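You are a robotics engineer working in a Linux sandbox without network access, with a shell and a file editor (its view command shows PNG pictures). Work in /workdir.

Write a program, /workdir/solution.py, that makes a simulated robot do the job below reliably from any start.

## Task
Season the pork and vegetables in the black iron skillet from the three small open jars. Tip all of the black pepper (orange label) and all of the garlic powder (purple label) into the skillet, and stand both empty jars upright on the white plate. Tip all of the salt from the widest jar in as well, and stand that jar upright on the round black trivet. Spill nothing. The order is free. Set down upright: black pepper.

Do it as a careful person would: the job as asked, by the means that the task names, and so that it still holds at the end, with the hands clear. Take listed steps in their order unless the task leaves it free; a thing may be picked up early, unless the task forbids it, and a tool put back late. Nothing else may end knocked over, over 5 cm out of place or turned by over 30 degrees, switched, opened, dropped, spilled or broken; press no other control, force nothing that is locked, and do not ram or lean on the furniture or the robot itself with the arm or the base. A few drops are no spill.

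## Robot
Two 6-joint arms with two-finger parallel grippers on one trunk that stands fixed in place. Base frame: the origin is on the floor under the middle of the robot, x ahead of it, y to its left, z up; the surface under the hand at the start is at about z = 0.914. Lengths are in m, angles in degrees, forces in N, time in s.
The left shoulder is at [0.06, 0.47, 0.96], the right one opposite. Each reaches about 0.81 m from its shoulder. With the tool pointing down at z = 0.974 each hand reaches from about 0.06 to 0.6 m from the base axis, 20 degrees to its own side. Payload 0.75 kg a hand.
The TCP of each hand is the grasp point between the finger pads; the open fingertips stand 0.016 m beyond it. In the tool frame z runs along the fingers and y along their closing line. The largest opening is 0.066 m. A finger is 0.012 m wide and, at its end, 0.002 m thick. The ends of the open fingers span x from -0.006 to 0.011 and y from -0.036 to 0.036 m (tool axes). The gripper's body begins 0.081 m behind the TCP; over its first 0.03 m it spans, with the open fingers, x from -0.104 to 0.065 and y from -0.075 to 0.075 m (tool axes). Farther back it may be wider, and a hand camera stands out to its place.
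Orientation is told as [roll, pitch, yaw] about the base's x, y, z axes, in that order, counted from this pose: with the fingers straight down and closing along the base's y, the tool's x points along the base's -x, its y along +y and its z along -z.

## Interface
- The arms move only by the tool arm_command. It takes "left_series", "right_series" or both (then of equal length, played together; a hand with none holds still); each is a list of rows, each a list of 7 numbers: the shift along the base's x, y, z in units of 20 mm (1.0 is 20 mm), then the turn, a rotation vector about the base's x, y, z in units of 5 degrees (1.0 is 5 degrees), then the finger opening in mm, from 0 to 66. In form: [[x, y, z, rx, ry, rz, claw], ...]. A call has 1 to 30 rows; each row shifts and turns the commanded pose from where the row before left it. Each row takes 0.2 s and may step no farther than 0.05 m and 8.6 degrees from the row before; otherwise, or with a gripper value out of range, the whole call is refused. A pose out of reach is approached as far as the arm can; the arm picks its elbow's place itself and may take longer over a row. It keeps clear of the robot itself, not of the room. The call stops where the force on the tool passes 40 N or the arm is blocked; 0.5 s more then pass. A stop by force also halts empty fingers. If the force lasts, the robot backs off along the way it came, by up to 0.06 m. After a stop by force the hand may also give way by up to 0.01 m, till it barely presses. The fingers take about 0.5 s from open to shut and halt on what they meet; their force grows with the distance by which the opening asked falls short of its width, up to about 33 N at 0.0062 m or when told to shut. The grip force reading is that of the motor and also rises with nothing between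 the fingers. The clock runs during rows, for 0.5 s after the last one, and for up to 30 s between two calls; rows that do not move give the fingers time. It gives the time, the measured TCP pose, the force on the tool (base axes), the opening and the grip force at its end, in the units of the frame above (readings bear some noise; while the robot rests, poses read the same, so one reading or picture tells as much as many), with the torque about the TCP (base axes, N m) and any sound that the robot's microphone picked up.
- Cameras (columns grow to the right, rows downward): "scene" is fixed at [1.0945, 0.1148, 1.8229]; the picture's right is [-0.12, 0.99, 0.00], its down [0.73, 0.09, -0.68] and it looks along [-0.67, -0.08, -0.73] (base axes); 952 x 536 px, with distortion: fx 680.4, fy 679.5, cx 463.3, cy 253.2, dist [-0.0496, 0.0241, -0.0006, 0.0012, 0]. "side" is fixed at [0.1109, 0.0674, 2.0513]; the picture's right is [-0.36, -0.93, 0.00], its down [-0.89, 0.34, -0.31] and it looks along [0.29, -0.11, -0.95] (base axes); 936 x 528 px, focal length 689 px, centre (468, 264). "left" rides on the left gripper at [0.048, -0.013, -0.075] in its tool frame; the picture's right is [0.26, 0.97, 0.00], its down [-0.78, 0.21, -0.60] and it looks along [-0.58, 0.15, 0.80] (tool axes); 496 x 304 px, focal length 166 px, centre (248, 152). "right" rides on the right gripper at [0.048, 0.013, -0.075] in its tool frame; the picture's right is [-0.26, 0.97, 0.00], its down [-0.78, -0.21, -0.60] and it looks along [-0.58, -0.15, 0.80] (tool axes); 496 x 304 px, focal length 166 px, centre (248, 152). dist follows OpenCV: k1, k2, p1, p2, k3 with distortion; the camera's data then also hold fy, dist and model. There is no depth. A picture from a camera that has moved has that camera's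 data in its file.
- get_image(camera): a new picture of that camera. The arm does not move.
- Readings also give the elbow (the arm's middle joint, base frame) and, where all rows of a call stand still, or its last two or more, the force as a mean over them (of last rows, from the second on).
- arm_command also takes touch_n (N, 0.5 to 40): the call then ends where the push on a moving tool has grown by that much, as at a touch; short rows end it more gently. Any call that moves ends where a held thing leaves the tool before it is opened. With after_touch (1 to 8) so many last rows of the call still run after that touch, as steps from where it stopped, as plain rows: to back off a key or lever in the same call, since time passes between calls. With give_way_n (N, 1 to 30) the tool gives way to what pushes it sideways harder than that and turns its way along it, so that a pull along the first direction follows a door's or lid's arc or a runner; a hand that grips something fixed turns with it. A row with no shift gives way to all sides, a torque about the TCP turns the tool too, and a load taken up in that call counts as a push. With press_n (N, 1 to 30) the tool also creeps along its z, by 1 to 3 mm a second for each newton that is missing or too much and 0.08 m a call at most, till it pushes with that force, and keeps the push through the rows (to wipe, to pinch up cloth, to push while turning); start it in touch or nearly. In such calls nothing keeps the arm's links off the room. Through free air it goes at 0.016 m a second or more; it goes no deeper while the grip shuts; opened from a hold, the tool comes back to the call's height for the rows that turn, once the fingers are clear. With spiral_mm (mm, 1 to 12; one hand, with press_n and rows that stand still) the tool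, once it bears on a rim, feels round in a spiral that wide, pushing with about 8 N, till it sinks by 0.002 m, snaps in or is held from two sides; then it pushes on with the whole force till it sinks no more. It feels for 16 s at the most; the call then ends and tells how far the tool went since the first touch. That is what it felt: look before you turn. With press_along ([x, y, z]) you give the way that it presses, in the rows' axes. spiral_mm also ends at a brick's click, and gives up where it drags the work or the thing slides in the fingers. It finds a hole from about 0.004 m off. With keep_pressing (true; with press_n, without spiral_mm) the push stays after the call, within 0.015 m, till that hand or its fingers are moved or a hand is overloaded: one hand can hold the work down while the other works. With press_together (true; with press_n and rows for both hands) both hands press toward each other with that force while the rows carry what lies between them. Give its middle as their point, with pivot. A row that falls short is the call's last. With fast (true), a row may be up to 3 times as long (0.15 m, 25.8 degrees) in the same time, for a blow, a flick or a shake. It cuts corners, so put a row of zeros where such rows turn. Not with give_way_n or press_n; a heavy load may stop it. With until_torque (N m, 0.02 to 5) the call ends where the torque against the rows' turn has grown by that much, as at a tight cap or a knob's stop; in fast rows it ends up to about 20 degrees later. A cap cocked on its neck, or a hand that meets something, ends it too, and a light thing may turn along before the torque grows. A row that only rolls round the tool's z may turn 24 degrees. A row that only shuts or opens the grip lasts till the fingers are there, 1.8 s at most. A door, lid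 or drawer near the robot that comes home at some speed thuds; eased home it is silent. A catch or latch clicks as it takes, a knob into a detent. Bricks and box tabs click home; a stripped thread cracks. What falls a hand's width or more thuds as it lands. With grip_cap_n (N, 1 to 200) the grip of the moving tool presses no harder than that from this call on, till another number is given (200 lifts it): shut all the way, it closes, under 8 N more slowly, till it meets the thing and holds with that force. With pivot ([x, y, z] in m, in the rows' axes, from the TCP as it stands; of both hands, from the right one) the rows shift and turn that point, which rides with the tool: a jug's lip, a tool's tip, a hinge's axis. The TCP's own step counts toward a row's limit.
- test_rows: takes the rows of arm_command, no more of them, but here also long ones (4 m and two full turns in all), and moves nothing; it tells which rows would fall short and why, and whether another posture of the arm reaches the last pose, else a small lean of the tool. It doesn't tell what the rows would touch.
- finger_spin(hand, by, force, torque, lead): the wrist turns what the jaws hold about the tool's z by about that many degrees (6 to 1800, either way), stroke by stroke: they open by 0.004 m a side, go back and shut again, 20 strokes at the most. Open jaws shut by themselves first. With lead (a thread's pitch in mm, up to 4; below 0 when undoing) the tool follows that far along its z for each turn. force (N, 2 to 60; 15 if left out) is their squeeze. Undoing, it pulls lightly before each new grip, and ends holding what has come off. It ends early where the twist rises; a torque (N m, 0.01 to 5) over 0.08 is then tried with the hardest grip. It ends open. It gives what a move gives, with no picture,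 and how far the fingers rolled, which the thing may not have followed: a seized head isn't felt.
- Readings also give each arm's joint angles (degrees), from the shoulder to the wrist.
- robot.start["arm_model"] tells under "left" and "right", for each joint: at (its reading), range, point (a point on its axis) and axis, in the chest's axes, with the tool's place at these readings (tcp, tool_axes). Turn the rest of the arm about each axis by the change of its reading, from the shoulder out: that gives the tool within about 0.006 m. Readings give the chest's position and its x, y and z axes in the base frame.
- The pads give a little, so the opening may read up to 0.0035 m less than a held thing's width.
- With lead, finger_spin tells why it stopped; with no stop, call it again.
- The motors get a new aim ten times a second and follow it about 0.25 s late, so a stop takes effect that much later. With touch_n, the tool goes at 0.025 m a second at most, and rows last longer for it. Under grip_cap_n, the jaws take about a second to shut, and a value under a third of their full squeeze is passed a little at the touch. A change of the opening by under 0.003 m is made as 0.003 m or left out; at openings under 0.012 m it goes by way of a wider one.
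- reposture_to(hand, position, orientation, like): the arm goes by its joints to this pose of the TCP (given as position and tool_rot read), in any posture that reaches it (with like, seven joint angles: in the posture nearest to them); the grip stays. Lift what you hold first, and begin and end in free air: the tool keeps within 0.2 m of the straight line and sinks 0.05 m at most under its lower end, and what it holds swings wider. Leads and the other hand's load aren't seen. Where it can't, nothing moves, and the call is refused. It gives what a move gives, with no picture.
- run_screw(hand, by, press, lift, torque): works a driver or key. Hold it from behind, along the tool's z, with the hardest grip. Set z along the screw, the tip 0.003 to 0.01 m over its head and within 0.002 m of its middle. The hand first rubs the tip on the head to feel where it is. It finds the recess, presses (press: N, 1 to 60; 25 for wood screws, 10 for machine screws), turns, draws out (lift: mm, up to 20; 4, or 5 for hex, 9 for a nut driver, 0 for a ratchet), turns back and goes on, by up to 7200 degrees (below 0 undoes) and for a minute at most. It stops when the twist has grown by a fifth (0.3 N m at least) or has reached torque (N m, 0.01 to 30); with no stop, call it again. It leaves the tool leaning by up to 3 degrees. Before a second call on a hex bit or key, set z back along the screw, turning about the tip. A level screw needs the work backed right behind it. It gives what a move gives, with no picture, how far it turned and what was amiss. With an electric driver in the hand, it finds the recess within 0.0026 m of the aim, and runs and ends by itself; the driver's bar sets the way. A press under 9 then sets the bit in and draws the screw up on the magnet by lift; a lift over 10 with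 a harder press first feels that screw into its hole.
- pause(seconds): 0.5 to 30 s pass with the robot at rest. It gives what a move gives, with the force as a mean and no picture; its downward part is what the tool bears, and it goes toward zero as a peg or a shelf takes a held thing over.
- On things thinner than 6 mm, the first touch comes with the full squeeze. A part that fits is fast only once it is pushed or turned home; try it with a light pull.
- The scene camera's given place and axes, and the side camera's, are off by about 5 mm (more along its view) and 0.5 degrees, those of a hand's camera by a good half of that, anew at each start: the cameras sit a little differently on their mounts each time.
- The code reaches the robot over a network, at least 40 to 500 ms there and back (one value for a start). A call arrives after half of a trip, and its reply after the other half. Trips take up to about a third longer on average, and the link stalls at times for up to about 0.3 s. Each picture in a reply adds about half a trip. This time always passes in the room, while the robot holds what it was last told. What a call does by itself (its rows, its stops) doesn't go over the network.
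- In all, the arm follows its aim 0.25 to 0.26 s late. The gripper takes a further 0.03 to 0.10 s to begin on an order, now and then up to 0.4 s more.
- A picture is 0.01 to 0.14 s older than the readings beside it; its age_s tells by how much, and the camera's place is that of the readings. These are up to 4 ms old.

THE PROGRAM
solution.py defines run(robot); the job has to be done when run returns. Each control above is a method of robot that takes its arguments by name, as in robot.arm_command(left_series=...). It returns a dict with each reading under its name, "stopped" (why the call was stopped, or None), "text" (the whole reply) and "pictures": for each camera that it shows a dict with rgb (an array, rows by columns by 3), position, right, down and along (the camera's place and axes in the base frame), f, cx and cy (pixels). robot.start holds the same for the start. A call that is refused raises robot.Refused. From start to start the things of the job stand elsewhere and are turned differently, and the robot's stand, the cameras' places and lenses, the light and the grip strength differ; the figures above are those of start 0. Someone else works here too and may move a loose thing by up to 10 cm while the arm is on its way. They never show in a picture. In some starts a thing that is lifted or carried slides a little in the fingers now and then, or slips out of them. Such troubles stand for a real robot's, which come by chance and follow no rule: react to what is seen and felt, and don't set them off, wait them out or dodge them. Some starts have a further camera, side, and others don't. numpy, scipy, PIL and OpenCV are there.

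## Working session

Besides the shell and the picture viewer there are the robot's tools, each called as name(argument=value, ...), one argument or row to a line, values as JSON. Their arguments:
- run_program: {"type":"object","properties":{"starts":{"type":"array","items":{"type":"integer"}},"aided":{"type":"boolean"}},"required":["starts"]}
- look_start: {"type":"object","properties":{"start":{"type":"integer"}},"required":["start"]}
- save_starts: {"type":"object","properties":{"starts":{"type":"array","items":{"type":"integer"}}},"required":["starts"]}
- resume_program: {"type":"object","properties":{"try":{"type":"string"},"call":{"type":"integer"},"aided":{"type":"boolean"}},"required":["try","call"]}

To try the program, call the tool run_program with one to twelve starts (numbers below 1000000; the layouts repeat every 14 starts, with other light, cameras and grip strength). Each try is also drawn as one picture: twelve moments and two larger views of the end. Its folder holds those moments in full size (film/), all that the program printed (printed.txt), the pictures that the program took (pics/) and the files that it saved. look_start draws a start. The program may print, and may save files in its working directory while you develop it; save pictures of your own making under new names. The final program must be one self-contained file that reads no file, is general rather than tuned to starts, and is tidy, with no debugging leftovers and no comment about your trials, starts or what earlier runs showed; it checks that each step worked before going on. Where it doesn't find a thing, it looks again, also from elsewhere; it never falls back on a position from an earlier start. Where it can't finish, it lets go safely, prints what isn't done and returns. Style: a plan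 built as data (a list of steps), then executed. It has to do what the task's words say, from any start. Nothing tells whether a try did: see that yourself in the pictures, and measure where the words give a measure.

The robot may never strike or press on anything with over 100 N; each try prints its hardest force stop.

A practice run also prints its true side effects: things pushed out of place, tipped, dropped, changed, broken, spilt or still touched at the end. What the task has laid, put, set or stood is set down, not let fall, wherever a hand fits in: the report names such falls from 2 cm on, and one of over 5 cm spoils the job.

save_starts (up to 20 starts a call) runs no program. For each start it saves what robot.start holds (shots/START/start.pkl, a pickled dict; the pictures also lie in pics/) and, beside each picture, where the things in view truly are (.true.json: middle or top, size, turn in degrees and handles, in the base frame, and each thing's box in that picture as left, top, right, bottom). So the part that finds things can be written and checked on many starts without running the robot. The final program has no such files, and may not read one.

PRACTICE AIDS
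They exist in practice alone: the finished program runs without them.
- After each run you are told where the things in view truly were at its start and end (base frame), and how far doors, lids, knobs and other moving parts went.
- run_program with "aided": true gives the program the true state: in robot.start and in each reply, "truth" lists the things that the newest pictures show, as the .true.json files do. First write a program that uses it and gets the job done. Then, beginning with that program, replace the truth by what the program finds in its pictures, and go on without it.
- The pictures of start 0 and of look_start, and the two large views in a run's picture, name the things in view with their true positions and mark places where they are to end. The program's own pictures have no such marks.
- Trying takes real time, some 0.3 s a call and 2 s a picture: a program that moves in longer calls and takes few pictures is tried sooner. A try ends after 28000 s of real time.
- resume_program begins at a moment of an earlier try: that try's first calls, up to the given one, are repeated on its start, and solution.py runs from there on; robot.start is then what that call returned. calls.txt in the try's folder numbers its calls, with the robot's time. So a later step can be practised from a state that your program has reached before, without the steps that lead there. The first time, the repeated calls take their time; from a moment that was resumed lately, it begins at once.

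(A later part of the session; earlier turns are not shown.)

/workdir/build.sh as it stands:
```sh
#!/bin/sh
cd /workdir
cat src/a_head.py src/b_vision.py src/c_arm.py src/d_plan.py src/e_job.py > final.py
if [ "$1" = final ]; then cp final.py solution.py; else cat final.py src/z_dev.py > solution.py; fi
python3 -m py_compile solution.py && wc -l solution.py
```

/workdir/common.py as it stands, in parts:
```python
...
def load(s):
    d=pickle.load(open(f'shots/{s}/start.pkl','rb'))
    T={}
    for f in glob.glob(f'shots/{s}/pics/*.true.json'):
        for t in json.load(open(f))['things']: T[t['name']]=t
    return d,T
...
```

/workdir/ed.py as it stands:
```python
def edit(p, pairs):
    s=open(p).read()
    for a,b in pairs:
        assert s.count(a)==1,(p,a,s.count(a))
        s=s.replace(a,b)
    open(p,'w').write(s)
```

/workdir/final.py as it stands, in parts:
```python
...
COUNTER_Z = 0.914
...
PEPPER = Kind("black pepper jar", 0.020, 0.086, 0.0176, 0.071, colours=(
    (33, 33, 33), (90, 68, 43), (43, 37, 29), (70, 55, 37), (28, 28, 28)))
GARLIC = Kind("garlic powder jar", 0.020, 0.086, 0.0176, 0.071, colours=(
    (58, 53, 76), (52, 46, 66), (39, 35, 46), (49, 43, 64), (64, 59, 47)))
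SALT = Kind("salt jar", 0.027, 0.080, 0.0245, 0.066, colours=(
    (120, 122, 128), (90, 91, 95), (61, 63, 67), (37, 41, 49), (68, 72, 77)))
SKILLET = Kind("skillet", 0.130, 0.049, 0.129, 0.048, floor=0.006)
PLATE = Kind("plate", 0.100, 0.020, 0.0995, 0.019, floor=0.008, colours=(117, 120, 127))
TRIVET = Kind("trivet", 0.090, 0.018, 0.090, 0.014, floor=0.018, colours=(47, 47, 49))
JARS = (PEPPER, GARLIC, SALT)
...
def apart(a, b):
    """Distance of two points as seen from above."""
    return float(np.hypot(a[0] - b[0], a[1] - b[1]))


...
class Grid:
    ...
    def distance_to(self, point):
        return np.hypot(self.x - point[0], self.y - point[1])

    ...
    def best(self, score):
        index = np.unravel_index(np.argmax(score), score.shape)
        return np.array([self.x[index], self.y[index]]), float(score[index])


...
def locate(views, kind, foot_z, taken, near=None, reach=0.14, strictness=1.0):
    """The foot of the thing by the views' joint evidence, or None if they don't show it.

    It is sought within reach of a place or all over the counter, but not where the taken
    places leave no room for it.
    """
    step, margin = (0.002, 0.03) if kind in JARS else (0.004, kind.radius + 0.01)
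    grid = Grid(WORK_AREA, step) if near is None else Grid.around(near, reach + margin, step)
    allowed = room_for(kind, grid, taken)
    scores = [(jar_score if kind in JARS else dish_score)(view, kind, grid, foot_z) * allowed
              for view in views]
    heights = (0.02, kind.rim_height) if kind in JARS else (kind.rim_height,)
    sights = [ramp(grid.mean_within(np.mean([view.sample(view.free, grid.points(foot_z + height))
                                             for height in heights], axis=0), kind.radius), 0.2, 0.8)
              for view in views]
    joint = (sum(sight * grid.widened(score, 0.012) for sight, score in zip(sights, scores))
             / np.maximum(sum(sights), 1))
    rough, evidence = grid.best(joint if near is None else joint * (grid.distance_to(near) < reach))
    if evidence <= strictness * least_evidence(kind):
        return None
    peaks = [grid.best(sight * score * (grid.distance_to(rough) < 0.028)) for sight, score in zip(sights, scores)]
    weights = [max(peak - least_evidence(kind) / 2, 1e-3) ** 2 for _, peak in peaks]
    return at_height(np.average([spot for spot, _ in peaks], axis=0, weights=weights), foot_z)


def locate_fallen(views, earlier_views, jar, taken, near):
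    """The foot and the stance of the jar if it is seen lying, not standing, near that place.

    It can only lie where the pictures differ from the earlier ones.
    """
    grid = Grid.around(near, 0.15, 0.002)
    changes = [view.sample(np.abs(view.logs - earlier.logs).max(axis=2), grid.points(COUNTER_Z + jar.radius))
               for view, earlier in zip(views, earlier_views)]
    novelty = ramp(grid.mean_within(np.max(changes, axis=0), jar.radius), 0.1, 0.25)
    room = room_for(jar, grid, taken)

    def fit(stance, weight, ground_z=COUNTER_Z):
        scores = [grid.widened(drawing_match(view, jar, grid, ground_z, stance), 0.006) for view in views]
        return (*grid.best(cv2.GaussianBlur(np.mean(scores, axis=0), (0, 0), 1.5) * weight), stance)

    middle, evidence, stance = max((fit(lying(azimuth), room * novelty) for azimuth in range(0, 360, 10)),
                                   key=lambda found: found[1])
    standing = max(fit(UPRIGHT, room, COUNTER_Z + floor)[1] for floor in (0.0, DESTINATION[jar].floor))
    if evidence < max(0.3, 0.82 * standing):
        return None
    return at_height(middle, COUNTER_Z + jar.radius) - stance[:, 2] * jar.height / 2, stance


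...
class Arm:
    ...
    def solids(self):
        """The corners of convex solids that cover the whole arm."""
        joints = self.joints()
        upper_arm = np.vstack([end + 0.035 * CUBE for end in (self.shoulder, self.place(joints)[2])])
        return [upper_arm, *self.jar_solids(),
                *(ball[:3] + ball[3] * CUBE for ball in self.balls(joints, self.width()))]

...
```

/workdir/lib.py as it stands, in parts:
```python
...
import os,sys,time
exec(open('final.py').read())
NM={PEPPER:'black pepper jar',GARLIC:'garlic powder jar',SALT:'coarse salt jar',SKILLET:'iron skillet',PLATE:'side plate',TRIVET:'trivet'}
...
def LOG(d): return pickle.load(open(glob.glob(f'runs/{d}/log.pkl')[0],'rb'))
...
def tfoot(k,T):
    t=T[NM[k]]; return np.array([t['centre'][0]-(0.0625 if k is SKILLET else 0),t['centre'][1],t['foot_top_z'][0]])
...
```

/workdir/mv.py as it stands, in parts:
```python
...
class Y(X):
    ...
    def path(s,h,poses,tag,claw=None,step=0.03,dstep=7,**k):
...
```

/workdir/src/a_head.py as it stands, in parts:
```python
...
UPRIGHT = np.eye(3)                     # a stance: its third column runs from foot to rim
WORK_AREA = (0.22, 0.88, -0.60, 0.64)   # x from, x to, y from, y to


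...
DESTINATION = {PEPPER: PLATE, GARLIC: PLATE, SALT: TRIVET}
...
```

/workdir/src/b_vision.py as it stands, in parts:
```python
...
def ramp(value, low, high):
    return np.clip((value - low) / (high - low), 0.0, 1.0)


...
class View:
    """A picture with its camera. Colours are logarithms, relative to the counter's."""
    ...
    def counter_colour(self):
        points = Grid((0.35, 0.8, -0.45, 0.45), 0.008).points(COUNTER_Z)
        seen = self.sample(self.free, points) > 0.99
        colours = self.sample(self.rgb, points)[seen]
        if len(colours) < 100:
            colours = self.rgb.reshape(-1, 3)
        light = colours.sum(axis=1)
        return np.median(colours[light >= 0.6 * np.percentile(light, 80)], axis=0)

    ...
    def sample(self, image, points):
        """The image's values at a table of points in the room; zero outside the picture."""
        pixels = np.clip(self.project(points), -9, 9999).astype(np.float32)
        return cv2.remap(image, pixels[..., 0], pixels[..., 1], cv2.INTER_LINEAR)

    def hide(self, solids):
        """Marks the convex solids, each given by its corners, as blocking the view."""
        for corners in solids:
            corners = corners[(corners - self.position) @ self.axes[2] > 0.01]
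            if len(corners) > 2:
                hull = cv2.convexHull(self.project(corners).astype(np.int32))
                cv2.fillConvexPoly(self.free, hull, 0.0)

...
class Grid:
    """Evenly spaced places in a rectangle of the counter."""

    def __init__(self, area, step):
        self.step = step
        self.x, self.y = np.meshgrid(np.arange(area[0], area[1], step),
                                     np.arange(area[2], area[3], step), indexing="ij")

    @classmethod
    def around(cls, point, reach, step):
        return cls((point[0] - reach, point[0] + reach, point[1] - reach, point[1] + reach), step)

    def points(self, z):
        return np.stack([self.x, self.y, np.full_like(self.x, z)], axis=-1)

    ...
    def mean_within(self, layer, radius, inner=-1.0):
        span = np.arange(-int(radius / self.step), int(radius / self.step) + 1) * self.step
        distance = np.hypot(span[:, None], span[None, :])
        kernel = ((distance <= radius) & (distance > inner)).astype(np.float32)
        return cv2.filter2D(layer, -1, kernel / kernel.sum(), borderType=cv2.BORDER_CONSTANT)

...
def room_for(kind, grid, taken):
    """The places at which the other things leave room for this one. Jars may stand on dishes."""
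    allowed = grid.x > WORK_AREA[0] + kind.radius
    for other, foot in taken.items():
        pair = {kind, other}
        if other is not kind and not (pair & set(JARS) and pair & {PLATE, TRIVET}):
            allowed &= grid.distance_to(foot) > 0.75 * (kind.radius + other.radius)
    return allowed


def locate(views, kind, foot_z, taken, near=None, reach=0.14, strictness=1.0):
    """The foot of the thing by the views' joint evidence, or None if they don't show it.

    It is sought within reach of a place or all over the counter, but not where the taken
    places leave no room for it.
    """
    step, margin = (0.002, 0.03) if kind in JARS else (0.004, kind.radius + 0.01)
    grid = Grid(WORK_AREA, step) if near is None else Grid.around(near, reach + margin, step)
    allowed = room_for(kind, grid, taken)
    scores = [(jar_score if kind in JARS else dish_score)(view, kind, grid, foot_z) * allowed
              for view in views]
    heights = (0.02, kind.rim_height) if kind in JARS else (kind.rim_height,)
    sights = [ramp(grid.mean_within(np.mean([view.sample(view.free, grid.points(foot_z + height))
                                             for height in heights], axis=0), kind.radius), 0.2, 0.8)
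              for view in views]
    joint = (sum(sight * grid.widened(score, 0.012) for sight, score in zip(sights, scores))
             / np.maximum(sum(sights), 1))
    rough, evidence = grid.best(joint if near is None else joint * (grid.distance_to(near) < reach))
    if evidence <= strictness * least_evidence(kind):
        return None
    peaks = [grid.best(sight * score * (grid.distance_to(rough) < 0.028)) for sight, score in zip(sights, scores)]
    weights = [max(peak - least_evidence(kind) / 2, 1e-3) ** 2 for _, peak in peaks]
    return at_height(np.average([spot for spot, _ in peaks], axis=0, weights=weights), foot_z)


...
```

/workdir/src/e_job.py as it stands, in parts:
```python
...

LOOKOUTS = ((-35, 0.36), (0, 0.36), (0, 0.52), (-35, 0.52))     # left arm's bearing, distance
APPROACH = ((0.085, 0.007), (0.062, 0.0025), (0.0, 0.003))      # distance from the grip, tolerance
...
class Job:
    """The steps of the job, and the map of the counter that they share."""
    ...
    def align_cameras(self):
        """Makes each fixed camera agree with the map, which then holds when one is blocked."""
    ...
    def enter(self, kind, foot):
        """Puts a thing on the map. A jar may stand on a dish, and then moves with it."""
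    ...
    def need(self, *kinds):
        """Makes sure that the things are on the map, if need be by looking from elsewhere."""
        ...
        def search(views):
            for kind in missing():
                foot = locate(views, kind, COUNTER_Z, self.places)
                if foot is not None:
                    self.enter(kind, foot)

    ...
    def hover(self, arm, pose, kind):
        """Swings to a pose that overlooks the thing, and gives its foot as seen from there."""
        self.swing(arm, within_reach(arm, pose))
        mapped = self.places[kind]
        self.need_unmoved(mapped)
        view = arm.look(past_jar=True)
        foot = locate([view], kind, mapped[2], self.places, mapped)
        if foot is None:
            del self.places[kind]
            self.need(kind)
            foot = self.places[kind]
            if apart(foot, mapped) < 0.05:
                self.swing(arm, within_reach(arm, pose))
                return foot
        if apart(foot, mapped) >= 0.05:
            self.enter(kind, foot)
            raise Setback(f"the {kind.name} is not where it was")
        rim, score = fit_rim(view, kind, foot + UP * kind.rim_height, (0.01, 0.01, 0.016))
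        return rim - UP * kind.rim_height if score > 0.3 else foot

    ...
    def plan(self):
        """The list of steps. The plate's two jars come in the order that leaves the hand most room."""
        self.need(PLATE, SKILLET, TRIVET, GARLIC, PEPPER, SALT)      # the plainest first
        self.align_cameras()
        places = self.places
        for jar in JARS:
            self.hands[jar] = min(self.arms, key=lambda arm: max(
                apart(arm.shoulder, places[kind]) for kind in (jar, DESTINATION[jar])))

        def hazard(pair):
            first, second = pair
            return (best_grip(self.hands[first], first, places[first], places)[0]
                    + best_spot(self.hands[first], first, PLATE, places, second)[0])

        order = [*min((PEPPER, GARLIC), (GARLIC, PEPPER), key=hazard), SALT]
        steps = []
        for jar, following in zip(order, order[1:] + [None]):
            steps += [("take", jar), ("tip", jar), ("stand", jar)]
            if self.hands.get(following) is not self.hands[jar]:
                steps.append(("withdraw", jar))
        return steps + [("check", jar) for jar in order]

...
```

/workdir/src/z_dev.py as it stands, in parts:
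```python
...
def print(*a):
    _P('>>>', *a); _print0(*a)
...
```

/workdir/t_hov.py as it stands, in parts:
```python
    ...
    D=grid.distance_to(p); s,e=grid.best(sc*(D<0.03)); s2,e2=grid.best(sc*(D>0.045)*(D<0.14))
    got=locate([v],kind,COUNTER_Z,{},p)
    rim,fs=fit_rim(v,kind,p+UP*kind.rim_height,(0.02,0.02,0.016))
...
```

View /tmp/hov.png

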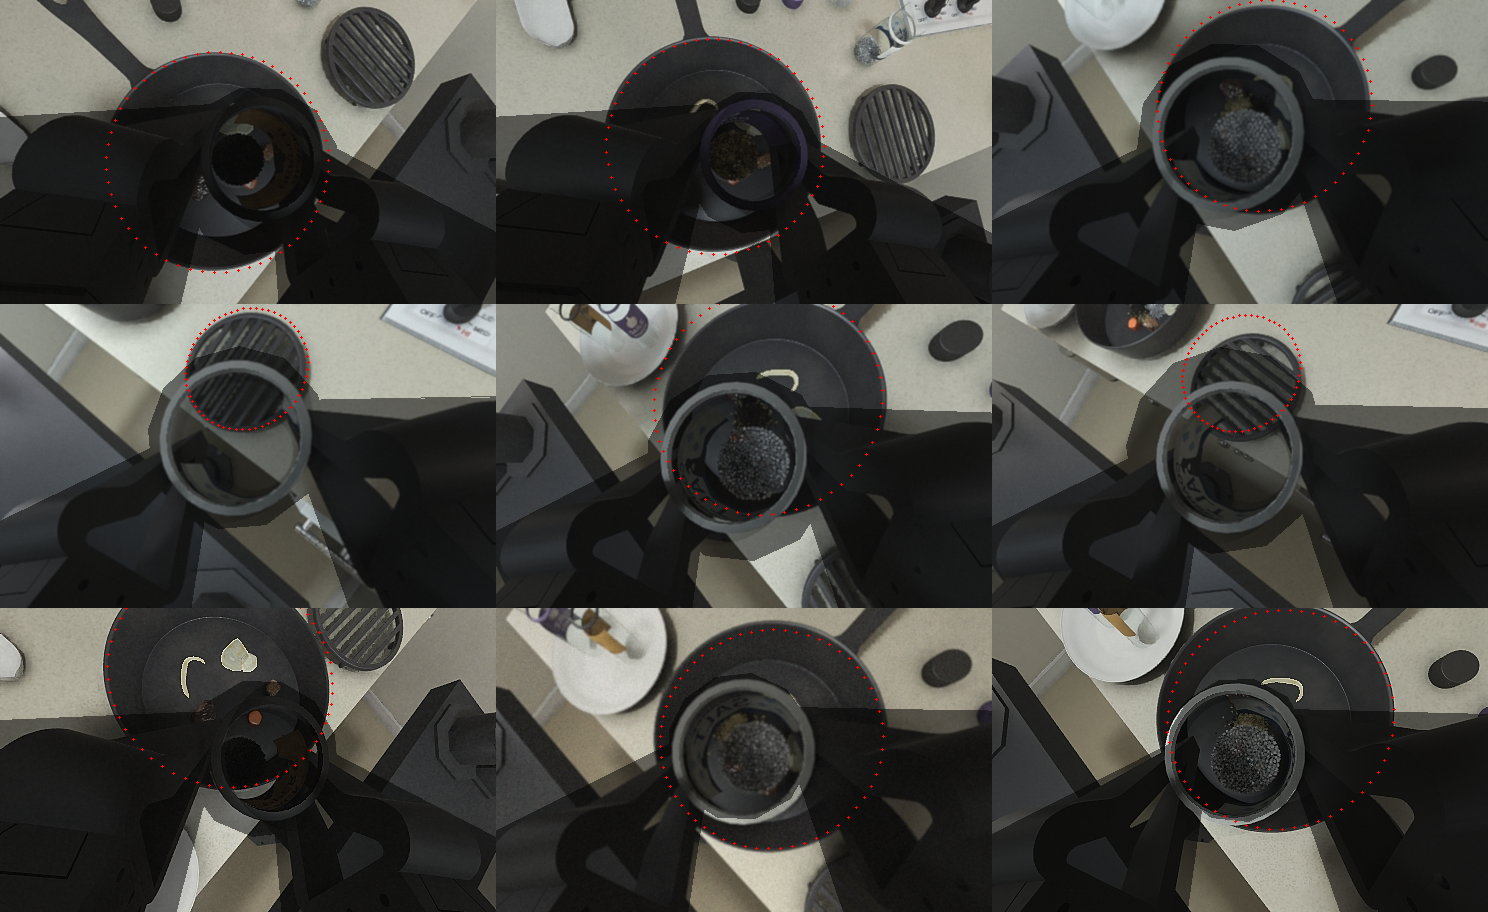

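```bash
cd /workdir && cat t_um.py && cat > /tmp/e6.py <<'EOF'
import sys; sys.path.insert(0,'/workdir')
from ed import edit
edit('/workdir/src/b_vision.py',[
('''def locate(views, kind, foot_z''','''def visibility(view, kind, grid, foot_z):
    """At each place, whether enough of the thing would be in view: most of a jar, some of a dish."""
    heights, shares = ((0.02, kind.rim_height), (0.2, 0.8)) if kind in JARS else ((kind.rim_height,), (0.05, 0.35))
    free = np.mean([view.sample(view.free, grid.points(foot_z + height)) for height in heights], axis=0)
    return ramp(grid.mean_within(free, kind.radius), *shares)


def locate(views, kind, foot_z'''),
('''    heights = (0.02, kind.rim_height) if kind in JARS else (kind.rim_height,)
    sights = [ramp(grid.mean_within(np.mean([view.sample(view.free, grid.points(foot_z + height))
                                             for height in heights], axis=0), kind.radius), 0.2, 0.8)
              for view in views]
''','''    sights = [visibility(view, kind, grid, foot_z) for view in views]
''')])
EOF
python3 /tmp/e6.py && ./build.sh && python3 t_hov.py 018,019 | grep -c ok;  python3 t_hov.py 018,019 | grep None
```

```text
from lib import *
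# replay update_map over logged frames; count false moves, and found moves after a faked shift
class F2:
    def __init__(s,start): s.start=start; s.pics=dict(start['pictures'])
    def get_image(s,camera): return {'pictures':{camera:s.pics[camera]}}
rng=np.random.default_rng(1)
runs=sorted(glob.glob('runs/010*')+glob.glob('runs/017*')+glob.glob('runs/013*')+glob.glob('runs/016*'))[int(sys.argv[1])::2]
for d in runs:
    L=pickle.load(open(d+'/log.pkl','rb'))
    for cams in (['scene'],['scene','side']):
        if '017' in d and len(cams)==2: continue
        f=F2(L[0][1]); J=Job(f); J.cameras={c:np.zeros(3) for c in cams}; T={x['name']:x for x in L[0][1]['truth']}
        J.need(PLATE,SKILLET,TRIVET,GARLIC,PEPPER,SALT); J.align_cameras(); P0=dict(J.places); T0=dict(T)
        err=max(apart(P0[k],tfoot(k,T)) for k in P0); false=[]; n=hit=tried=0
        for i,(t,r) in enumerate(L[:230]):
            for x in r.get('truth',[]): T[x['name']]=x
            if 'left_position' in r:
                for a in J.arms: a.reading=r
            elif t.endswith('update_map/fixed_views'):
                cam=list(r['pictures'])[0]; f.pics[cam]=r['pictures'][cam]
                if cam!=cams[-1] or 'need_unmoved' not in t: continue
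                base={k:p for k,p in P0.items() if np.linalg.norm(tfoot(k,T)-tfoot(k,T0))<0.004}
                J.places=dict(base); n+=1
                false+=[(i,k.name[:6],round(1000*apart(J.places[k],base[k]))) for k in J.update_map()]
                k=list(base)[rng.integers(len(base))]; J.places={k:base[k]+heading(rng.uniform(0,360))*rng.uniform(0.04,0.1)}; J.update_map()
                tried+=1; hit+=apart(J.places[k],base[k])<0.015
        print(d[5:],len(cams),'err %.0f'%(err*1000),'frames',n,'false',false,'found %d/%d'%(hit,tried),flush=True)
1328 solution.py
74
018_2 141 tri None score 0.58 err 28 false 0.17 sight 0.32 fit 0.70 err 15
018_8 158 ski None score 0.84 err  6 false 0.36 sight 0.13 fit 0.74 err 8
018_8 172 tri None score 0.23 err  9 false 0.00 sight 0.16 fit 0.64 err 2
```

```bash
cd /workdir && sed -i "s/glob.glob('runs\/016\*'))/glob.glob('runs\/016*')+glob.glob('runs\/018*'))/; s/if '017' in d and/if ('017' in d or '018' in d) and/" t_um.py && (timeout 560 python3 t_um.py 0 > /tmp/u0.txt 2>&1 & timeout 560 python3 t_um.py 1 > /tmp/u1.txt 2>&1; wait); cat /tmp/u0.txt /tmp/u1.txt | sed 's/_start/_/; s/frames/fr/' | paste - - | column -t -s $'\t'
```

```text
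bash: column: command not found
```

```bash
cd /workdir && cat /tmp/u0.txt /tmp/u1.txt | sed 's/_start/_/; s/frames/fr/; s/false //' | paste -d'|' - - -
```

```text
010_1005 1 err 6 fr 12 [] found 12/12|010_1005 2 err 4 fr 12 [] found 12/12|010_2019 1 err 5 fr 12 [] found 11/12
010_2019 2 err 7 fr 12 [] found 12/12|010_27 1 err 10 fr 12 [] found 8/12|010_27 2 err 6 fr 12 [] found 12/12
010_41207 1 err 22 fr 12 [(64, 'plate', 142)] found 10/12|010_41207 2 err 12 fr 12 [] found 11/12|010_612345 1 err 14 fr 12 [] found 11/12
010_612345 2 err 8 fr 12 [] found 12/12|013_1 1 err 9 fr 12 [] found 12/12|013_1 2 err 6 fr 12 [] found 12/12
013_480011 1 err 9 fr 12 [] found 11/12|013_480011 2 err 5 fr 12 [] found 12/12|016_13 1 err 7 fr 11 [] found 11/11
016_13 2 err 7 fr 11 [] found 11/11|017_1 1 err 9 fr 20 [] found 20/20|017_11 1 err 12 fr 13 [] found 11/13
017_4 1 err 23 fr 17 [] found 11/17|017_8 1 err 9 fr 19 [] found 19/19|018_10 1 err 6 fr 13 [] found 13/13
018_3 1 err 11 fr 12 [] found 11/12|018_5 1 err 24 fr 16 [(203, 'skille', 50), (216, 'skille', 50)] found 14/16|010_142 1 err 9 fr 16 [(9, 'plate', 114), (25, 'plate', 114)] found 16/16
010_142 2 err 5 fr 16 [] found 16/16|010_250003 1 err 13 fr 12 [] found 12/12|010_250003 2 err 9 fr 12 [] found 12/12
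010_30002 1 err 21 fr 12 [] found 7/12|010_30002 2 err 12 fr 12 [] found 12/12|010_480011 1 err 9 fr 13 [] found 13/13
010_480011 2 err 5 fr 13 [] found 13/13|010_830018 1 err 8 fr 12 [] found 10/12|013_142 1 err 9 fr 12 [(9, 'plate', 114)] found 12/12
013_142 2 err 5 fr 12 [] found 12/12|016_0 1 err 664 fr 11 [] found 8/11|016_0 2 err 8 fr 11 [] found 11/11
016_7 1 err 16 fr 11 [] found 11/11|016_7 2 err 13 fr 11 [] found 11/11|017_10 1 err 6 fr 16 [] found 15/16
017_2 1 err 8 fr 10 [] found 6/10|017_5 1 err 24 fr 20 [(166, 'skille', 50), (172, 'skille', 50), (178, 'skille', 50), (184, 'skille', 50), (190, 'skille', 50), (196, 'skille', 50), (202, 'skille', 50), (208, 'skille', 50)] found 11/20|017_9 1 err 30 fr 12 [] found 12/12
018_2 1 err 8 fr 13 [] found 7/13|018_4 1 err 23 fr 12 [] found 9/12|018_6 1 err 8 fr 12 [] found 12/12
```

```bash
cd /workdir && cat > /tmp/e7.py <<'EOF'
import sys; sys.path.insert(0,'/workdir')
from ed import edit
edit('/workdir/src/b_vision.py',[
('''def visibility(view, kind, grid, foot_z):
    """At each place, whether enough of the thing would be in view: most of a jar, some of a dish."""
    heights, shares = ((0.02, kind.rim_height), (0.2, 0.8)) if kind in JARS else ((kind.rim_height,), (0.05, 0.35))
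    free = np.mean([view.sample(view.free, grid.points(foot_z + height)) for height in heights], axis=0)
    return ramp(grid.mean_within(free, kind.radius), *shares)
''','''def share_in_view(view, kind, grid, foot_z):
    """At each place, how much of the thing the view would show."""
    heights = (0.02, kind.rim_height) if kind in JARS else (kind.rim_height,)
    free = np.mean([view.sample(view.free, grid.points(foot_z + height)) for height in heights], axis=0)
    return grid.mean_within(free, kind.radius)
'''),
("reach=0.14, strictness=1.0):","reach=0.14, strictness=1.0, enough=0.8):"),
('''    places leave no room for it.
''','''    places leave no room for it. A view counts in full where it shows enough of the thing.
'''),
("[visibility(view, kind, grid, foot_z) for view in views]","[ramp(share_in_view(view, kind, grid, foot_z), enough / 4, enough) for view in views]")])
edit('/workdir/src/e_job.py',[
("        foot = locate([view], kind, mapped[2], self.places, mapped)\n","        foot = locate([view], kind, mapped[2], self.places, mapped, enough=0.8 if kind in JARS else 0.3)\n")])
EOF
python3 /tmp/e7.py && ./build.sh && sed -i 's/got=locate(\[v\],kind,COUNTER_Z,{},p)/got=locate([v],kind,COUNTER_Z,{},p,enough=0.3)/' t_hov.py && python3 t_hov.py 018,019 | grep None; cat > t_init.py <<'EOF'
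from lib import *
class F2:
    def __init__(s,start): s.start=start; s.pics=dict(start['pictures'])
    def get_image(s,camera): return {'pictures':{camera:s.pics[camera]}}
S=sorted(int(x) for x in os.listdir('shots'))[int(sys.argv[1])::2]
for s in S:
    d,T=load(s); o=''
    for cams in (['scene'],['scene','side']):
        J=Job(F2(d)); V=[View(d['pictures'][c]) for c in cams]
        for v in V: v.hide(x for a in J.arms for x in a.solids())
        for k in (PLATE,SKILLET,TRIVET,GARLIC,PEPPER,SALT):
            f=locate(V,k,COUNTER_Z,J.places)
            if f is None: o+=' %d:%s None'%(len(cams),k.name[:5])
            else:
                J.enter(k,f)
                if NM[k] in T and apart(f,tfoot(k,T))>0.025: o+=' %d:%s %.0f %s'%(len(cams),k.name[:5],1000*apart(f,tfoot(k,T)),f[:2].round(2))
    print(s,o or 'ok',end=' | ',flush=True)
EOF
(python3 t_init.py 0 > /tmp/i0.txt 2>&1 & python3 t_init.py 1 > /tmp/i1.txt 2>&1; wait); cat /tmp/i0.txt; echo; cat /tmp/i1.txt
```

```text
1328 solution.py
018_8 158 ski None score 0.84 err  6 false 0.36 sight 0.13 fit 0.74 err 8
018_8 172 tri None score 0.23 err  9 false 0.00 sight 0.16 fit 0.64 err 2
0 ok | 2 ok | 4 ok | 6 ok | 8 ok | 10 ok | 12 ok | 14 ok | 16  1:black 27 [0.63 0.43] | 18 ok | 100 ok | 102 ok | 104  1:trive 32 [ 0.52 -0.33] 1:salt  27 [ 0.53 -0.18] | 106 ok | 108 ok | 5000 ok | 5002 ok | 77777 ok | 123456 ok | 900001 ok | 
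1 ok | 3 ok | 5 ok | 7 ok | 9  1:plate 26 [0.5  0.24] 1:skill 25 [ 0.57 -0.02] 1:black 30 [0.66 0.4 ] | 11 ok | 13 ok | 15 ok | 17 ok | 19 ok | 101 ok | 103  1:trive 26 [ 0.47 -0.3 ] | 105 ok | 107 ok | 109 ok | 5001 ok | 5003 ok | 77778 ok | 654321 ok | 900002 ok | 
```

```bash
cd /workdir && cat > t_init2.py <<'EOF'
from lib import *
import lib
class F2:
    def __init__(s,start): s.start=start; s.pics=dict(start['pictures'])
    def get_image(s,camera): return {'pictures':{camera:s.pics[camera]}}
L=LOG('016_start0'); d=L[0][1]; T={x['name']:x for x in d['truth']}
for en in (0.8,0.3):
    J=Job(F2(d)); V=[View(d['pictures']['scene'])]
    for v in V: v.hide(x for a in J.arms for x in a.solids())
    for k in (PLATE,SKILLET,TRIVET,GARLIC,PEPPER,SALT):
        f=locate(V,k,COUNTER_Z,J.places,enough=en); J.enter(k,f); print(en,k.name,f,round(1000*apart(f,tfoot(k,T))))
EOF
python3 t_init2.py
```

```text
0.8 plate [0.372 0.336 0.914] 17
0.8 skillet [ 0.448 -0.004  0.914] 13
0.8 trivet [ 0.36  -0.288  0.914] 20
0.8 garlic powder jar [0.464 0.162 0.914] 17
0.8 black pepper jar [0.542 0.306 0.914] 15
0.8 salt jar [ 0.528 -0.266  0.914] 18
0.3 plate [0.372 0.336 0.914] 17
0.3 skillet [ 0.744 -0.6    0.914] 664
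0.3 trivet [ 0.36  -0.288  0.914] 20
0.3 garlic powder jar [0.464 0.162 0.914] 17
0.3 black pepper jar [0.542 0.306 0.914] 15
0.3 salt jar [ 0.528 -0.266  0.914] 18
```

```bash
cd /workdir && cat > t_marg.py <<'EOF'
from lib import *
src=open('final.py').read(); a=src.index('def locate('); b=src.index('def locate_fallen')
exec(src[a:b].replace("    if evidence <= strictness","    global E; E=(grid,joint)\n    if evidence <= strictness"))
class F2:
    def __init__(s,start): s.start=start
S=[('s%s'%x,lambda x=x:load(int(x))) for x in sorted(os.listdir('shots'))]
for r in sorted(glob.glob('runs/010*')): 
    def f(r=r):
        d=pickle.load(open(r+'/log.pkl','rb'))[0][1]; return d,{x['name']:x for x in d['truth']}
    S.append((r[9:],f))
R={}
for n,f in S[int(sys.argv[1])::2]:
    d,T=f()
    for cams in (['scene'],['scene','side']):
        J=Job(F2(d)); V=[View(d['pictures'][c]) for c in cams]
        for v in V: v.hide(x for a in J.arms for x in a.solids())
        for k in (PLATE,SKILLET,TRIVET,GARLIC,PEPPER,SALT):
            f=locate(V,k,COUNTER_Z,J.places); J.enter(k,f); g,j=E; D=g.distance_to(tfoot(k,T))
            p,e=g.best(j*(D>0.07)); R.setdefault((k.name,len(cams)),[]).append((float(j[D<0.04].max()),e,n,p.round(2)))
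pickle.dump(R,open('/tmp/m%s.pkl'%sys.argv[1],'wb'))
EOF
(python3 t_marg.py 0 & python3 t_marg.py 1; wait); python3 - <<'EOF'
import pickle
A=pickle.load(open('/tmp/m0.pkl','rb')); B=pickle.load(open('/tmp/m1.pkl','rb'))
for k in sorted(A):
    r=A[k]+B[k]; r.sort(key=lambda x:x[0]-x[1])
    print(k,'min true %.2f max false %.2f'%(min(x[0] for x in r),max(x[1] for x in r)),' '.join('%s %.2f/%.2f %s'%(x[2],x[0],x[1],x[3]) for x in r[:3]))
EOF
```

```text
('black pepper jar', 1) min true 0.48 max false 0.41 s900002 0.48/0.33 [ 0.72 -0.51] s6 0.51/0.34 [ 0.71 -0.59] start27 0.59/0.41 [ 0.57 -0.55]
('black pepper jar', 2) min true 0.56 max false 0.39 start41207 0.59/0.38 [ 0.72 -0.15] s6 0.57/0.36 [ 0.72 -0.58] s7 0.57/0.34 [ 0.72 -0.49]
('garlic powder jar', 1) min true 0.33 max false 0.43 start830018 0.41/0.39 [ 0.65 -0.16] start30002 0.33/0.29 [0.63 0.29] start142 0.44/0.36 [ 0.76 -0.17]
('garlic powder jar', 2) min true 0.42 max false 0.39 start612345 0.42/0.31 [ 0.61 -0.23] start1005 0.59/0.39 [ 0.69 -0.22] s1 0.52/0.31 [0.68 0.39]
('plate', 1) min true 0.67 max false 0.58 s2 0.67/0.48 [ 0.49 -0.49] s3 0.95/0.58 [0.65 0.35] start30002 0.85/0.48 [ 0.41 -0.46]
('plate', 2) min true 0.69 max false 0.44 s2 0.69/0.43 [0.5  0.38] s105 0.88/0.40 [0.49 0.41] s5002 0.91/0.42 [ 0.49 -0.22]
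('salt jar', 1) min true 0.25 max false 0.32 s77778 0.36/0.29 [ 0.73 -0.01] s13 0.34/0.27 [ 0.64 -0.05] s19 0.25/0.15 [ 0.28 -0.35]
('salt jar', 2) min true 0.30 max false 0.28 s104 0.30/0.17 [ 0.72 -0.57] s13 0.42/0.25 [ 0.53 -0.59] s900001 0.42/0.21 [ 0.74 -0.05]
('skillet', 1) min true 0.50 max false 0.53 s5 0.65/0.51 [ 0.53 -0.12] s2 0.60/0.46 [ 0.59 -0.07] s654321 0.61/0.43 [0.57 0.02]
('skillet', 2) min true 0.73 max false 0.46 s0 0.74/0.38 [ 0.72 -0.58] s900002 0.83/0.46 [ 0.79 -0.51] s14 0.82/0.45 [ 0.79 -0.55]
('trivet', 1) min true 0.49 max false 0.67 start27 0.49/0.31 [ 0.7  -0.58] s0 0.70/0.47 [ 0.72 -0.57] s15 0.84/0.61 [ 0.83 -0.52]
('trivet', 2) min true 0.66 max false 0.65 s104 0.81/0.65 [ 0.82 -0.54] s7 0.89/0.64 [ 0.84 -0.55] s0 0.82/0.55 [ 0.73 -0.58]
```

```bash
cd /workdir && cat > /tmp/e8.py <<'EOF'
import sys; sys.path.insert(0,'/workdir')
from ed import edit
edit('/workdir/src/a_head.py',[
("WORK_AREA = (0.22, 0.88, -0.60, 0.64)   # x from, x to, y from, y to\n","WORK_AREA = ((0.22, -0.60), (0.88, 0.64))       # two corners\n")])
edit('/workdir/src/b_vision.py',[
("Grid((0.35, 0.8, -0.45, 0.45), 0.008)","Grid((0.35, -0.45), (0.8, 0.45), 0.008)"),
('''    def __init__(self, area, step):
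        self.step = step
        self.x, self.y = np.meshgrid(np.arange(area[0], area[1], step),
                                     np.arange(area[2], area[3], step), indexing="ij")

    @classmethod
    def around(cls, point, reach, step):
        return cls((point[0] - reach, point[0] + reach, point[1] - reach, point[1] + reach), step)
''','''    def __init__(self, low, high, step):
        self.step = step
        self.x, self.y = np.meshgrid(np.arange(low[0], high[0], step),
                                     np.arange(low[1], high[1], step), indexing="ij")

    @classmethod
    def around(cls, point, reach, step):
        middle = np.clip(point[:2], *WORK_AREA)
        return cls(np.clip(middle - reach, *WORK_AREA), np.clip(middle + reach, *WORK_AREA), step)
'''),
("allowed = grid.x > WORK_AREA[0] + kind.radius","allowed = grid.x > WORK_AREA[0][0] + kind.radius"),
("taken, near=None, reach=0.14,","taken, near, reach=0.14,"),
('''    It is sought within reach of a place or all over the counter, but not where the taken
    places leave no room for it. A view counts in full where it shows enough of the thing.
''','''    It is sought within reach of a place, but not where the taken places leave no room
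    for it. A view counts in full where it shows enough of the thing.
'''),
("    grid = Grid(WORK_AREA, step) if near is None else Grid.around(near, reach + margin, step)\n","    grid = Grid.around(near, reach + margin, step)\n"),
("grid.best(joint if near is None else joint * (grid.distance_to(near) < reach))","grid.best(joint * (grid.distance_to(near) < reach))"),
])
edit('/workdir/src/e_job.py',[
("LOOKOUTS = (","RANGE = 0.76        # a jar is sought this far from its arm's shoulder, a dish from the robot's middle\nLOOKOUTS = ("),
('''                foot = locate(views, kind, COUNTER_Z, self.places)
''','''                origin = self.hands[kind].shoulder if kind in JARS else np.zeros(3)
                foot = locate(views, kind, COUNTER_Z, self.places, origin, RANGE)
'''),
('''        self.need(PLATE, SKILLET, TRIVET, GARLIC, PEPPER, SALT)      # the plainest first
        self.align_cameras()
        places = self.places
        for jar in JARS:
            self.hands[jar] = min(self.arms, key=lambda arm: max(
                apart(arm.shoulder, places[kind]) for kind in (jar, DESTINATION[jar])))
''','''        places = self.places
        self.need(PLATE, SKILLET, TRIVET)       # the plainest things first
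        for jar, dish in DESTINATION.items():
            self.hands[jar] = min(self.arms, key=lambda arm: apart(arm.shoulder, places[dish]))
        self.need(GARLIC, PEPPER, SALT)
        self.align_cameras()
''')])
edit('/workdir/t_marg.py',[("            f=locate(V,k,COUNTER_Z,J.places); J.enter","            f=locate(V,k,COUNTER_Z,J.places,J.arms[k is SALT].shoulder if k in JARS else np.zeros(3),RANGE); J.enter"),
("E=(grid,joint)","E=(grid,joint*(grid.distance_to(near)<reach))")])
EOF
python3 /tmp/e8.py && ./build.sh && (python3 t_marg.py 0 & python3 t_marg.py 1; wait); python3 - <<'EOF'
import pickle
A=pickle.load(open('/tmp/m0.pkl','rb')); B=pickle.load(open('/tmp/m1.pkl','rb'))
for k in sorted(A):
    r=A[k]+B[k]; r.sort(key=lambda x:x[0]-x[1])
    print(k,'min true %.2f max false %.2f'%(min(x[0] for x in r),max(x[1] for x in r)),' '.join('%s %.2f/%.2f %s'%(x[2],x[0],x[1],x[3]) for x in r[:2]))
EOF
```

```text
1331 solution.py
('black pepper jar', 1) min true 0.51 max false 0.33 s6 0.51/0.28 [0.38 0.06] s103 0.57/0.32 [0.32 0.17]
('black pepper jar', 2) min true 0.57 max false 0.30 s106 0.57/0.29 [0.56 0.5 ] start142 0.57/0.29 [0.24 0.59]
('garlic powder jar', 1) min true 0.33 max false 0.35 start30002 0.33/0.30 [0.55 0.33] s1 0.48/0.34 [0.68 0.39]
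('garlic powder jar', 2) min true 0.44 max false 0.31 start612345 0.44/0.26 [0.51 0.38] s1 0.52/0.31 [0.68 0.39]
('plate', 1) min true 0.67 max false 0.58 s2 0.67/0.48 [ 0.49 -0.49] s3 0.95/0.58 [0.65 0.35]
('plate', 2) min true 0.69 max false 0.43 s2 0.69/0.43 [0.5  0.38] s105 0.88/0.40 [0.49 0.41]
('salt jar', 1) min true 0.25 max false 0.31 s13 0.34/0.28 [ 0.64 -0.05] s19 0.25/0.15 [ 0.28 -0.35]
('salt jar', 2) min true 0.31 max false 0.25 s104 0.31/0.17 [ 0.72 -0.57] s13 0.42/0.25 [ 0.53 -0.59]
('skillet', 1) min true 0.50 max false 0.51 s5 0.65/0.51 [ 0.53 -0.12] s2 0.60/0.46 [ 0.59 -0.07]
('skillet', 2) min true 0.73 max false 0.28 s2 0.74/0.28 [ 0.59 -0.06] s100 0.73/0.25 [ 0.56 -0.07]
('trivet', 1) min true 0.49 max false 0.54 s16 0.82/0.53 [ 0.3 -0.4] start27 0.49/0.16 [ 0.36 -0.22]
('trivet', 2) min true 0.66 max false 0.31 start27 0.66/0.13 [ 0.36 -0.23] s11 0.78/0.22 [ 0.32 -0.08]
```

```bash
cd /workdir && cat final.py src/z_dev.py src/x_res2.py > solution.py && python3 -m py_compile solution.py
```

```text
(no output)
```

resume_program(
  try="019_start11",
  call=104,
  aided=true,
)

```text
start 11: the program ran to its end; ended at 389 s after 68 calls; force stops 0; side effects: none; picture: runs/022_start11/film.png
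truly, at the start (base frame, m): coarse salt jar middle [0.61, -0.337, 0.954], turned 168.0 degrees; iron skillet middle [0.573, -0.05, 0.945], turned 0.0 degrees; trivet middle [0.419, -0.326, 0.923], turned -1.0 degrees; garlic powder jar middle [0.599, 0.145, 0.957], turned -132.0 degrees; side plate middle [0.427, 0.237, 0.924], turned 90.0 degrees; black pepper jar middle [0.592, 0.291, 0.957], turned 3.0 degrees; oven mode dial middle [0.317, -0.68, 0.812], turned to 0.0 degrees (shut 0.0, open 270.0); rice glass middle [0.49, -0.8, 0.96], turned -90.0 degrees; rear left burner knob middle [0.669, -0.543, 0.925], turned to 0.0 degrees (shut 0.0, open 150.0)
truly, at the end (base frame, m): coarse salt jar middle [0.61, -0.337, 0.954], turned 168.0 degrees; iron skillet middle [0.573, -0.05, 0.945], turned 0.0 degrees; trivet middle [0.419, -0.326, 0.923], turned -1.0 degrees; garlic powder jar middle [0.409, 0.264, 0.963], turned 61.0 degrees; side plate middle [0.427, 0.237, 0.924], turned 89.0 degrees; black pepper jar middle [0.448, 0.203, 0.963], turned -12.0 degrees; oven mode dial middle [0.317, -0.68, 0.812], turned to 0.0 degrees (shut 0.0, open 270.0); rice glass middle [0.49, -0.8, 0.96], turned -90.0 degrees; rear left burner knob middle [0.669, -0.543, 0.925], turned to 0.0 degrees (shut 0.0, open 150.0)
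truly, parts that move: oven mode dial turns from 0 (shut) to 270 (open) degrees: 0 at the start, 0 to 0 on the way, 0 at the end; rear left burner knob turns from 0 (shut) to 150 (open) degrees: 0 at the start, 0 to 0 on the way, 0 at the end; top drawer slides from 0 (shut) to 475 (open) mm: 0 at the start, 0 to 0 on the way, 0 at the end
Not done: the black pepper jar is not emptied; the salt jar is not emptied; the salt jar does not stand on the trivet
```

```bash
cd /workdir && head -36 runs/022_start11/out.txt | cut -c1-170
```

```text
1 retrieve/park/follow t263.7 l 30 d [-141.4  221.3   69.1] at [0.4595 0.3677 1.1647] F [16.3, -3.9, 9.8] w 0.0659 
2 retrieve/park/follow t269.1 l 24 d [-160.7  100.9   15.2] at [0.2964 0.4719 1.1883] F [11.0, -2.1, 8.4] w 0.0659 
3 retrieve/fixed_views pic scene
4 retrieve/fixed_views pic side
5 retrieve/swing/follow t294.8 l 24 d [ 268.8 -231.4 -118.8] at [0.5573 0.2446 1.067 ] F [-17.4, 4.4, -4.4] w 0.0659 
6 retrieve/close_on/move/follow t297.0 l 8 d [ -5.6  -0.1 -76.8] at [0.5533 0.242  0.9946] F [2.2, 0.2, 5.1] w 0.0659 
7 retrieve/close_on/sight/look pic left
      fit garlic powder jar s0.47 shift [ -1.5 -10.7   1.4] err [-13.1  15.5 -44.6]
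8 retrieve/close_on/move/follow t298.3 l 1 d [ 5.8 -9.6 10.1] at [0.556  0.2333 0.9994] F [-15.7, 5.0, -2.3] w 0.0659 
9 retrieve/close_on/sight/look pic left
      fit garlic powder jar s0.44 shift [ 0.   0.  -0.3] err [-13.1  15.5 -44.9]
10 retrieve/close_on/move/follow t299.7 l 2 d [  3.6 -16.5 -17.3] at [0.5599 0.2184 0.9835] F [-13.6, 4.7, -0.6] w 0.0659 
11 retrieve/close_on/sight/look pic left
      fit garlic powder jar s0.50 shift [-0.9  1.5  0.4] err [-14.   17.  -44.5]
12 retrieve/close_on/move/follow t302.3 l 8 d [ 11.6 -40.3 -46.6] at [0.571  0.1798 0.9369] F [-16.5, 7.8, 3.1] w 0.0659 
13 retrieve/close_on/sight/look pic left
      fit garlic powder jar s0.55 shift [-1.9  3.7  0.5] err [-15.9  20.7 -44. ]
14 retrieve/close_on/move/follow t303.5 l 2 d [-3.   5.3 15.2] at [0.5708 0.1795 0.9368] F [20.3, -6.8, -0.9] w 0.0659 
      TRUE garlic powder jar [0.565, 0.181, 0.934] tilt 90
15 retrieve/close_on/sight/look pic left
      fit garlic powder jar s0.49 shift [-2.3 -3.2  0.1] err [-16.2  20.4 -46.9]
16 retrieve/close_on/move/follow t304.5 l 1 d [-4.  -2.6  0.7] at [0.5683 0.1804 0.9366] F [6.9, -2.2, -3.6] w 0.0659 
17 retrieve/close_on/sight/look pic left
      fit garlic powder jar s0.59 shift [0. 0. 0.] err [-16.2  20.4 -46.9]
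18 retrieve/close_on/set_claw t306.8 l 5 d [0. 0. 0.] at [0.5671 0.1797 0.9368] F [15.7, -3.5, -0.6] w 0.037 
      TRUE garlic powder jar [0.563, 0.181, 0.934] tilt 90
19 retrieve/move/follow t313.3 l 30 d [-13.5   9.4 133.4] at [0.5577 0.1837 1.0653] F [18.4, -8.6, 3.7] w 0.037 
      TRUE garlic powder jar [0.554, 0.184, 1.065] tilt 51
20 retrieve/move/follow t316.5 l 13 d [11.9 -9.4  0. ] at [0.5702 0.1743 1.0644] F [21.4, -9.7, 3.8] w 0.037 
      TRUE garlic powder jar [0.568, 0.173, 1.065] tilt 8
21 retrieve/watch_grip/look pic left
      fit garlic powder jar s0.78 shift [-1.7 -1.1  5.8] err [ 2.  -1.6  4.5]
      grip ok height 41.8 true 46.4 foot [-30.1478   0.      29.0125]
22 tip/need/update_map/fixed_views pic scene
23 tip/need/update_map/fixed_views pic side
24 tip/hover/swing/follow t320.6 l 12 d [ -83.9 -193.    11. ] at [ 0.4822 -0.0137  1.0931] F [-16.2, 16.8, -8.0] w 0.037 
```

```bash
cd /workdir && awk 'length>105 {print FILENAME":"FNR":"length": "$0}' src/[a-e]_*.py | sed 's/src\///'; python3 - <<'EOF'
import ast,re
src=open('/workdir/final.py').read(); t=ast.parse(src)
names=set()
for n in ast.walk(t):
    if isinstance(n,(ast.FunctionDef,ast.ClassDef)): names.add(n.name)
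    if isinstance(n,ast.Name) and isinstance(n.ctx,ast.Store): names.add(n.id)
    if isinstance(n,ast.Attribute) and isinstance(n.ctx,ast.Store): names.add(n.attr)
    if isinstance(n,ast.alias): names.add(n.asname or n.name)
    if isinstance(n,ast.arg): names.add(n.arg)
print([n for n in names if len(re.findall(r'\b'+n+r'\b',src))<2])
EOF
```

```text
b_vision.py:247:109:     return drawing_match(view, jar, grid, foot_z) * np.prod([1 - weight * (1 - cue) for cue in cues], axis=0)
b_vision.py:304:114:     peaks = [grid.best(sight * score * (grid.distance_to(rough) < 0.028)) for sight, score in zip(sights, scores)]
b_vision.py:315:109:     changes = [view.sample(np.abs(view.logs - earlier.logs).max(axis=2), grid.points(COUNTER_Z + jar.radius))
b_vision.py:321:106:         scores = [grid.widened(drawing_match(view, jar, grid, ground_z, stance), 0.006) for view in views]
b_vision.py:324:106:     middle, evidence, stance = max((fit(lying(azimuth), room * novelty) for azimuth in range(0, 360, 10)),
c_arm.py:112:106:         cosine = (x * x + y * y + z * z - self.upper ** 2 - self.fore ** 2) / (2 * self.upper * self.fore)
c_arm.py:189:108:             gap, finger = (view.sample(view.light, self.on_finger(FINGER_EDGE + [0, out, 0], sense) + moves)
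d_plan.py:65:115:             pose = pose_at(np.zeros(3), arm.bearing(foot) + arm.sense * slew, arm.upright_pitch(), arm.sense * 180)
d_plan.py:68:110:         for (price, pitch), (extra, depth), slew, sense in product(GRIP_PITCHES, GRIP_DEPTHS, SLEWS, (1, -1)):
d_plan.py:69:111:             pose = pose_at(UP * (jar.rim_height - depth), arm.bearing(foot) + sense * slew, pitch, sense * 180)
d_plan.py:126:113:     return at_height(foot + axis * arm.jar.rim_height + THROW * lean / max(np.linalg.norm(lean), 0.6), COUNTER_Z)
e_job.py:47:110:             seen = {kind: locate([view], kind, foot[2], {}, foot, 0.03) for kind, foot in self.places.items()}
e_job.py:137:106:         """Takes the hand to where its best grip on the jar begins; gives that grip and the jar's foot."""
e_job.py:187:107:                 arm.move(moved(backed_off(grip, distance), foot), speed=0.05 + distance / 2, within=within)
e_job.py:289:108:         arm.move(within_reach(arm, moved(pose, UP * 0.1)), moved(pose, UP * 0.05), speed=0.08, within=0.009)
e_job.py:311:109:         spots = [self.origins[jar] + spoke * distance for distance in (0, 0.04, 0.08) for spoke in spokes(8)]
e_job.py:388:111:         print("Not done: " + "; ".join(undone) if undone else "All three jars are emptied and stand in place.")
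[]
```

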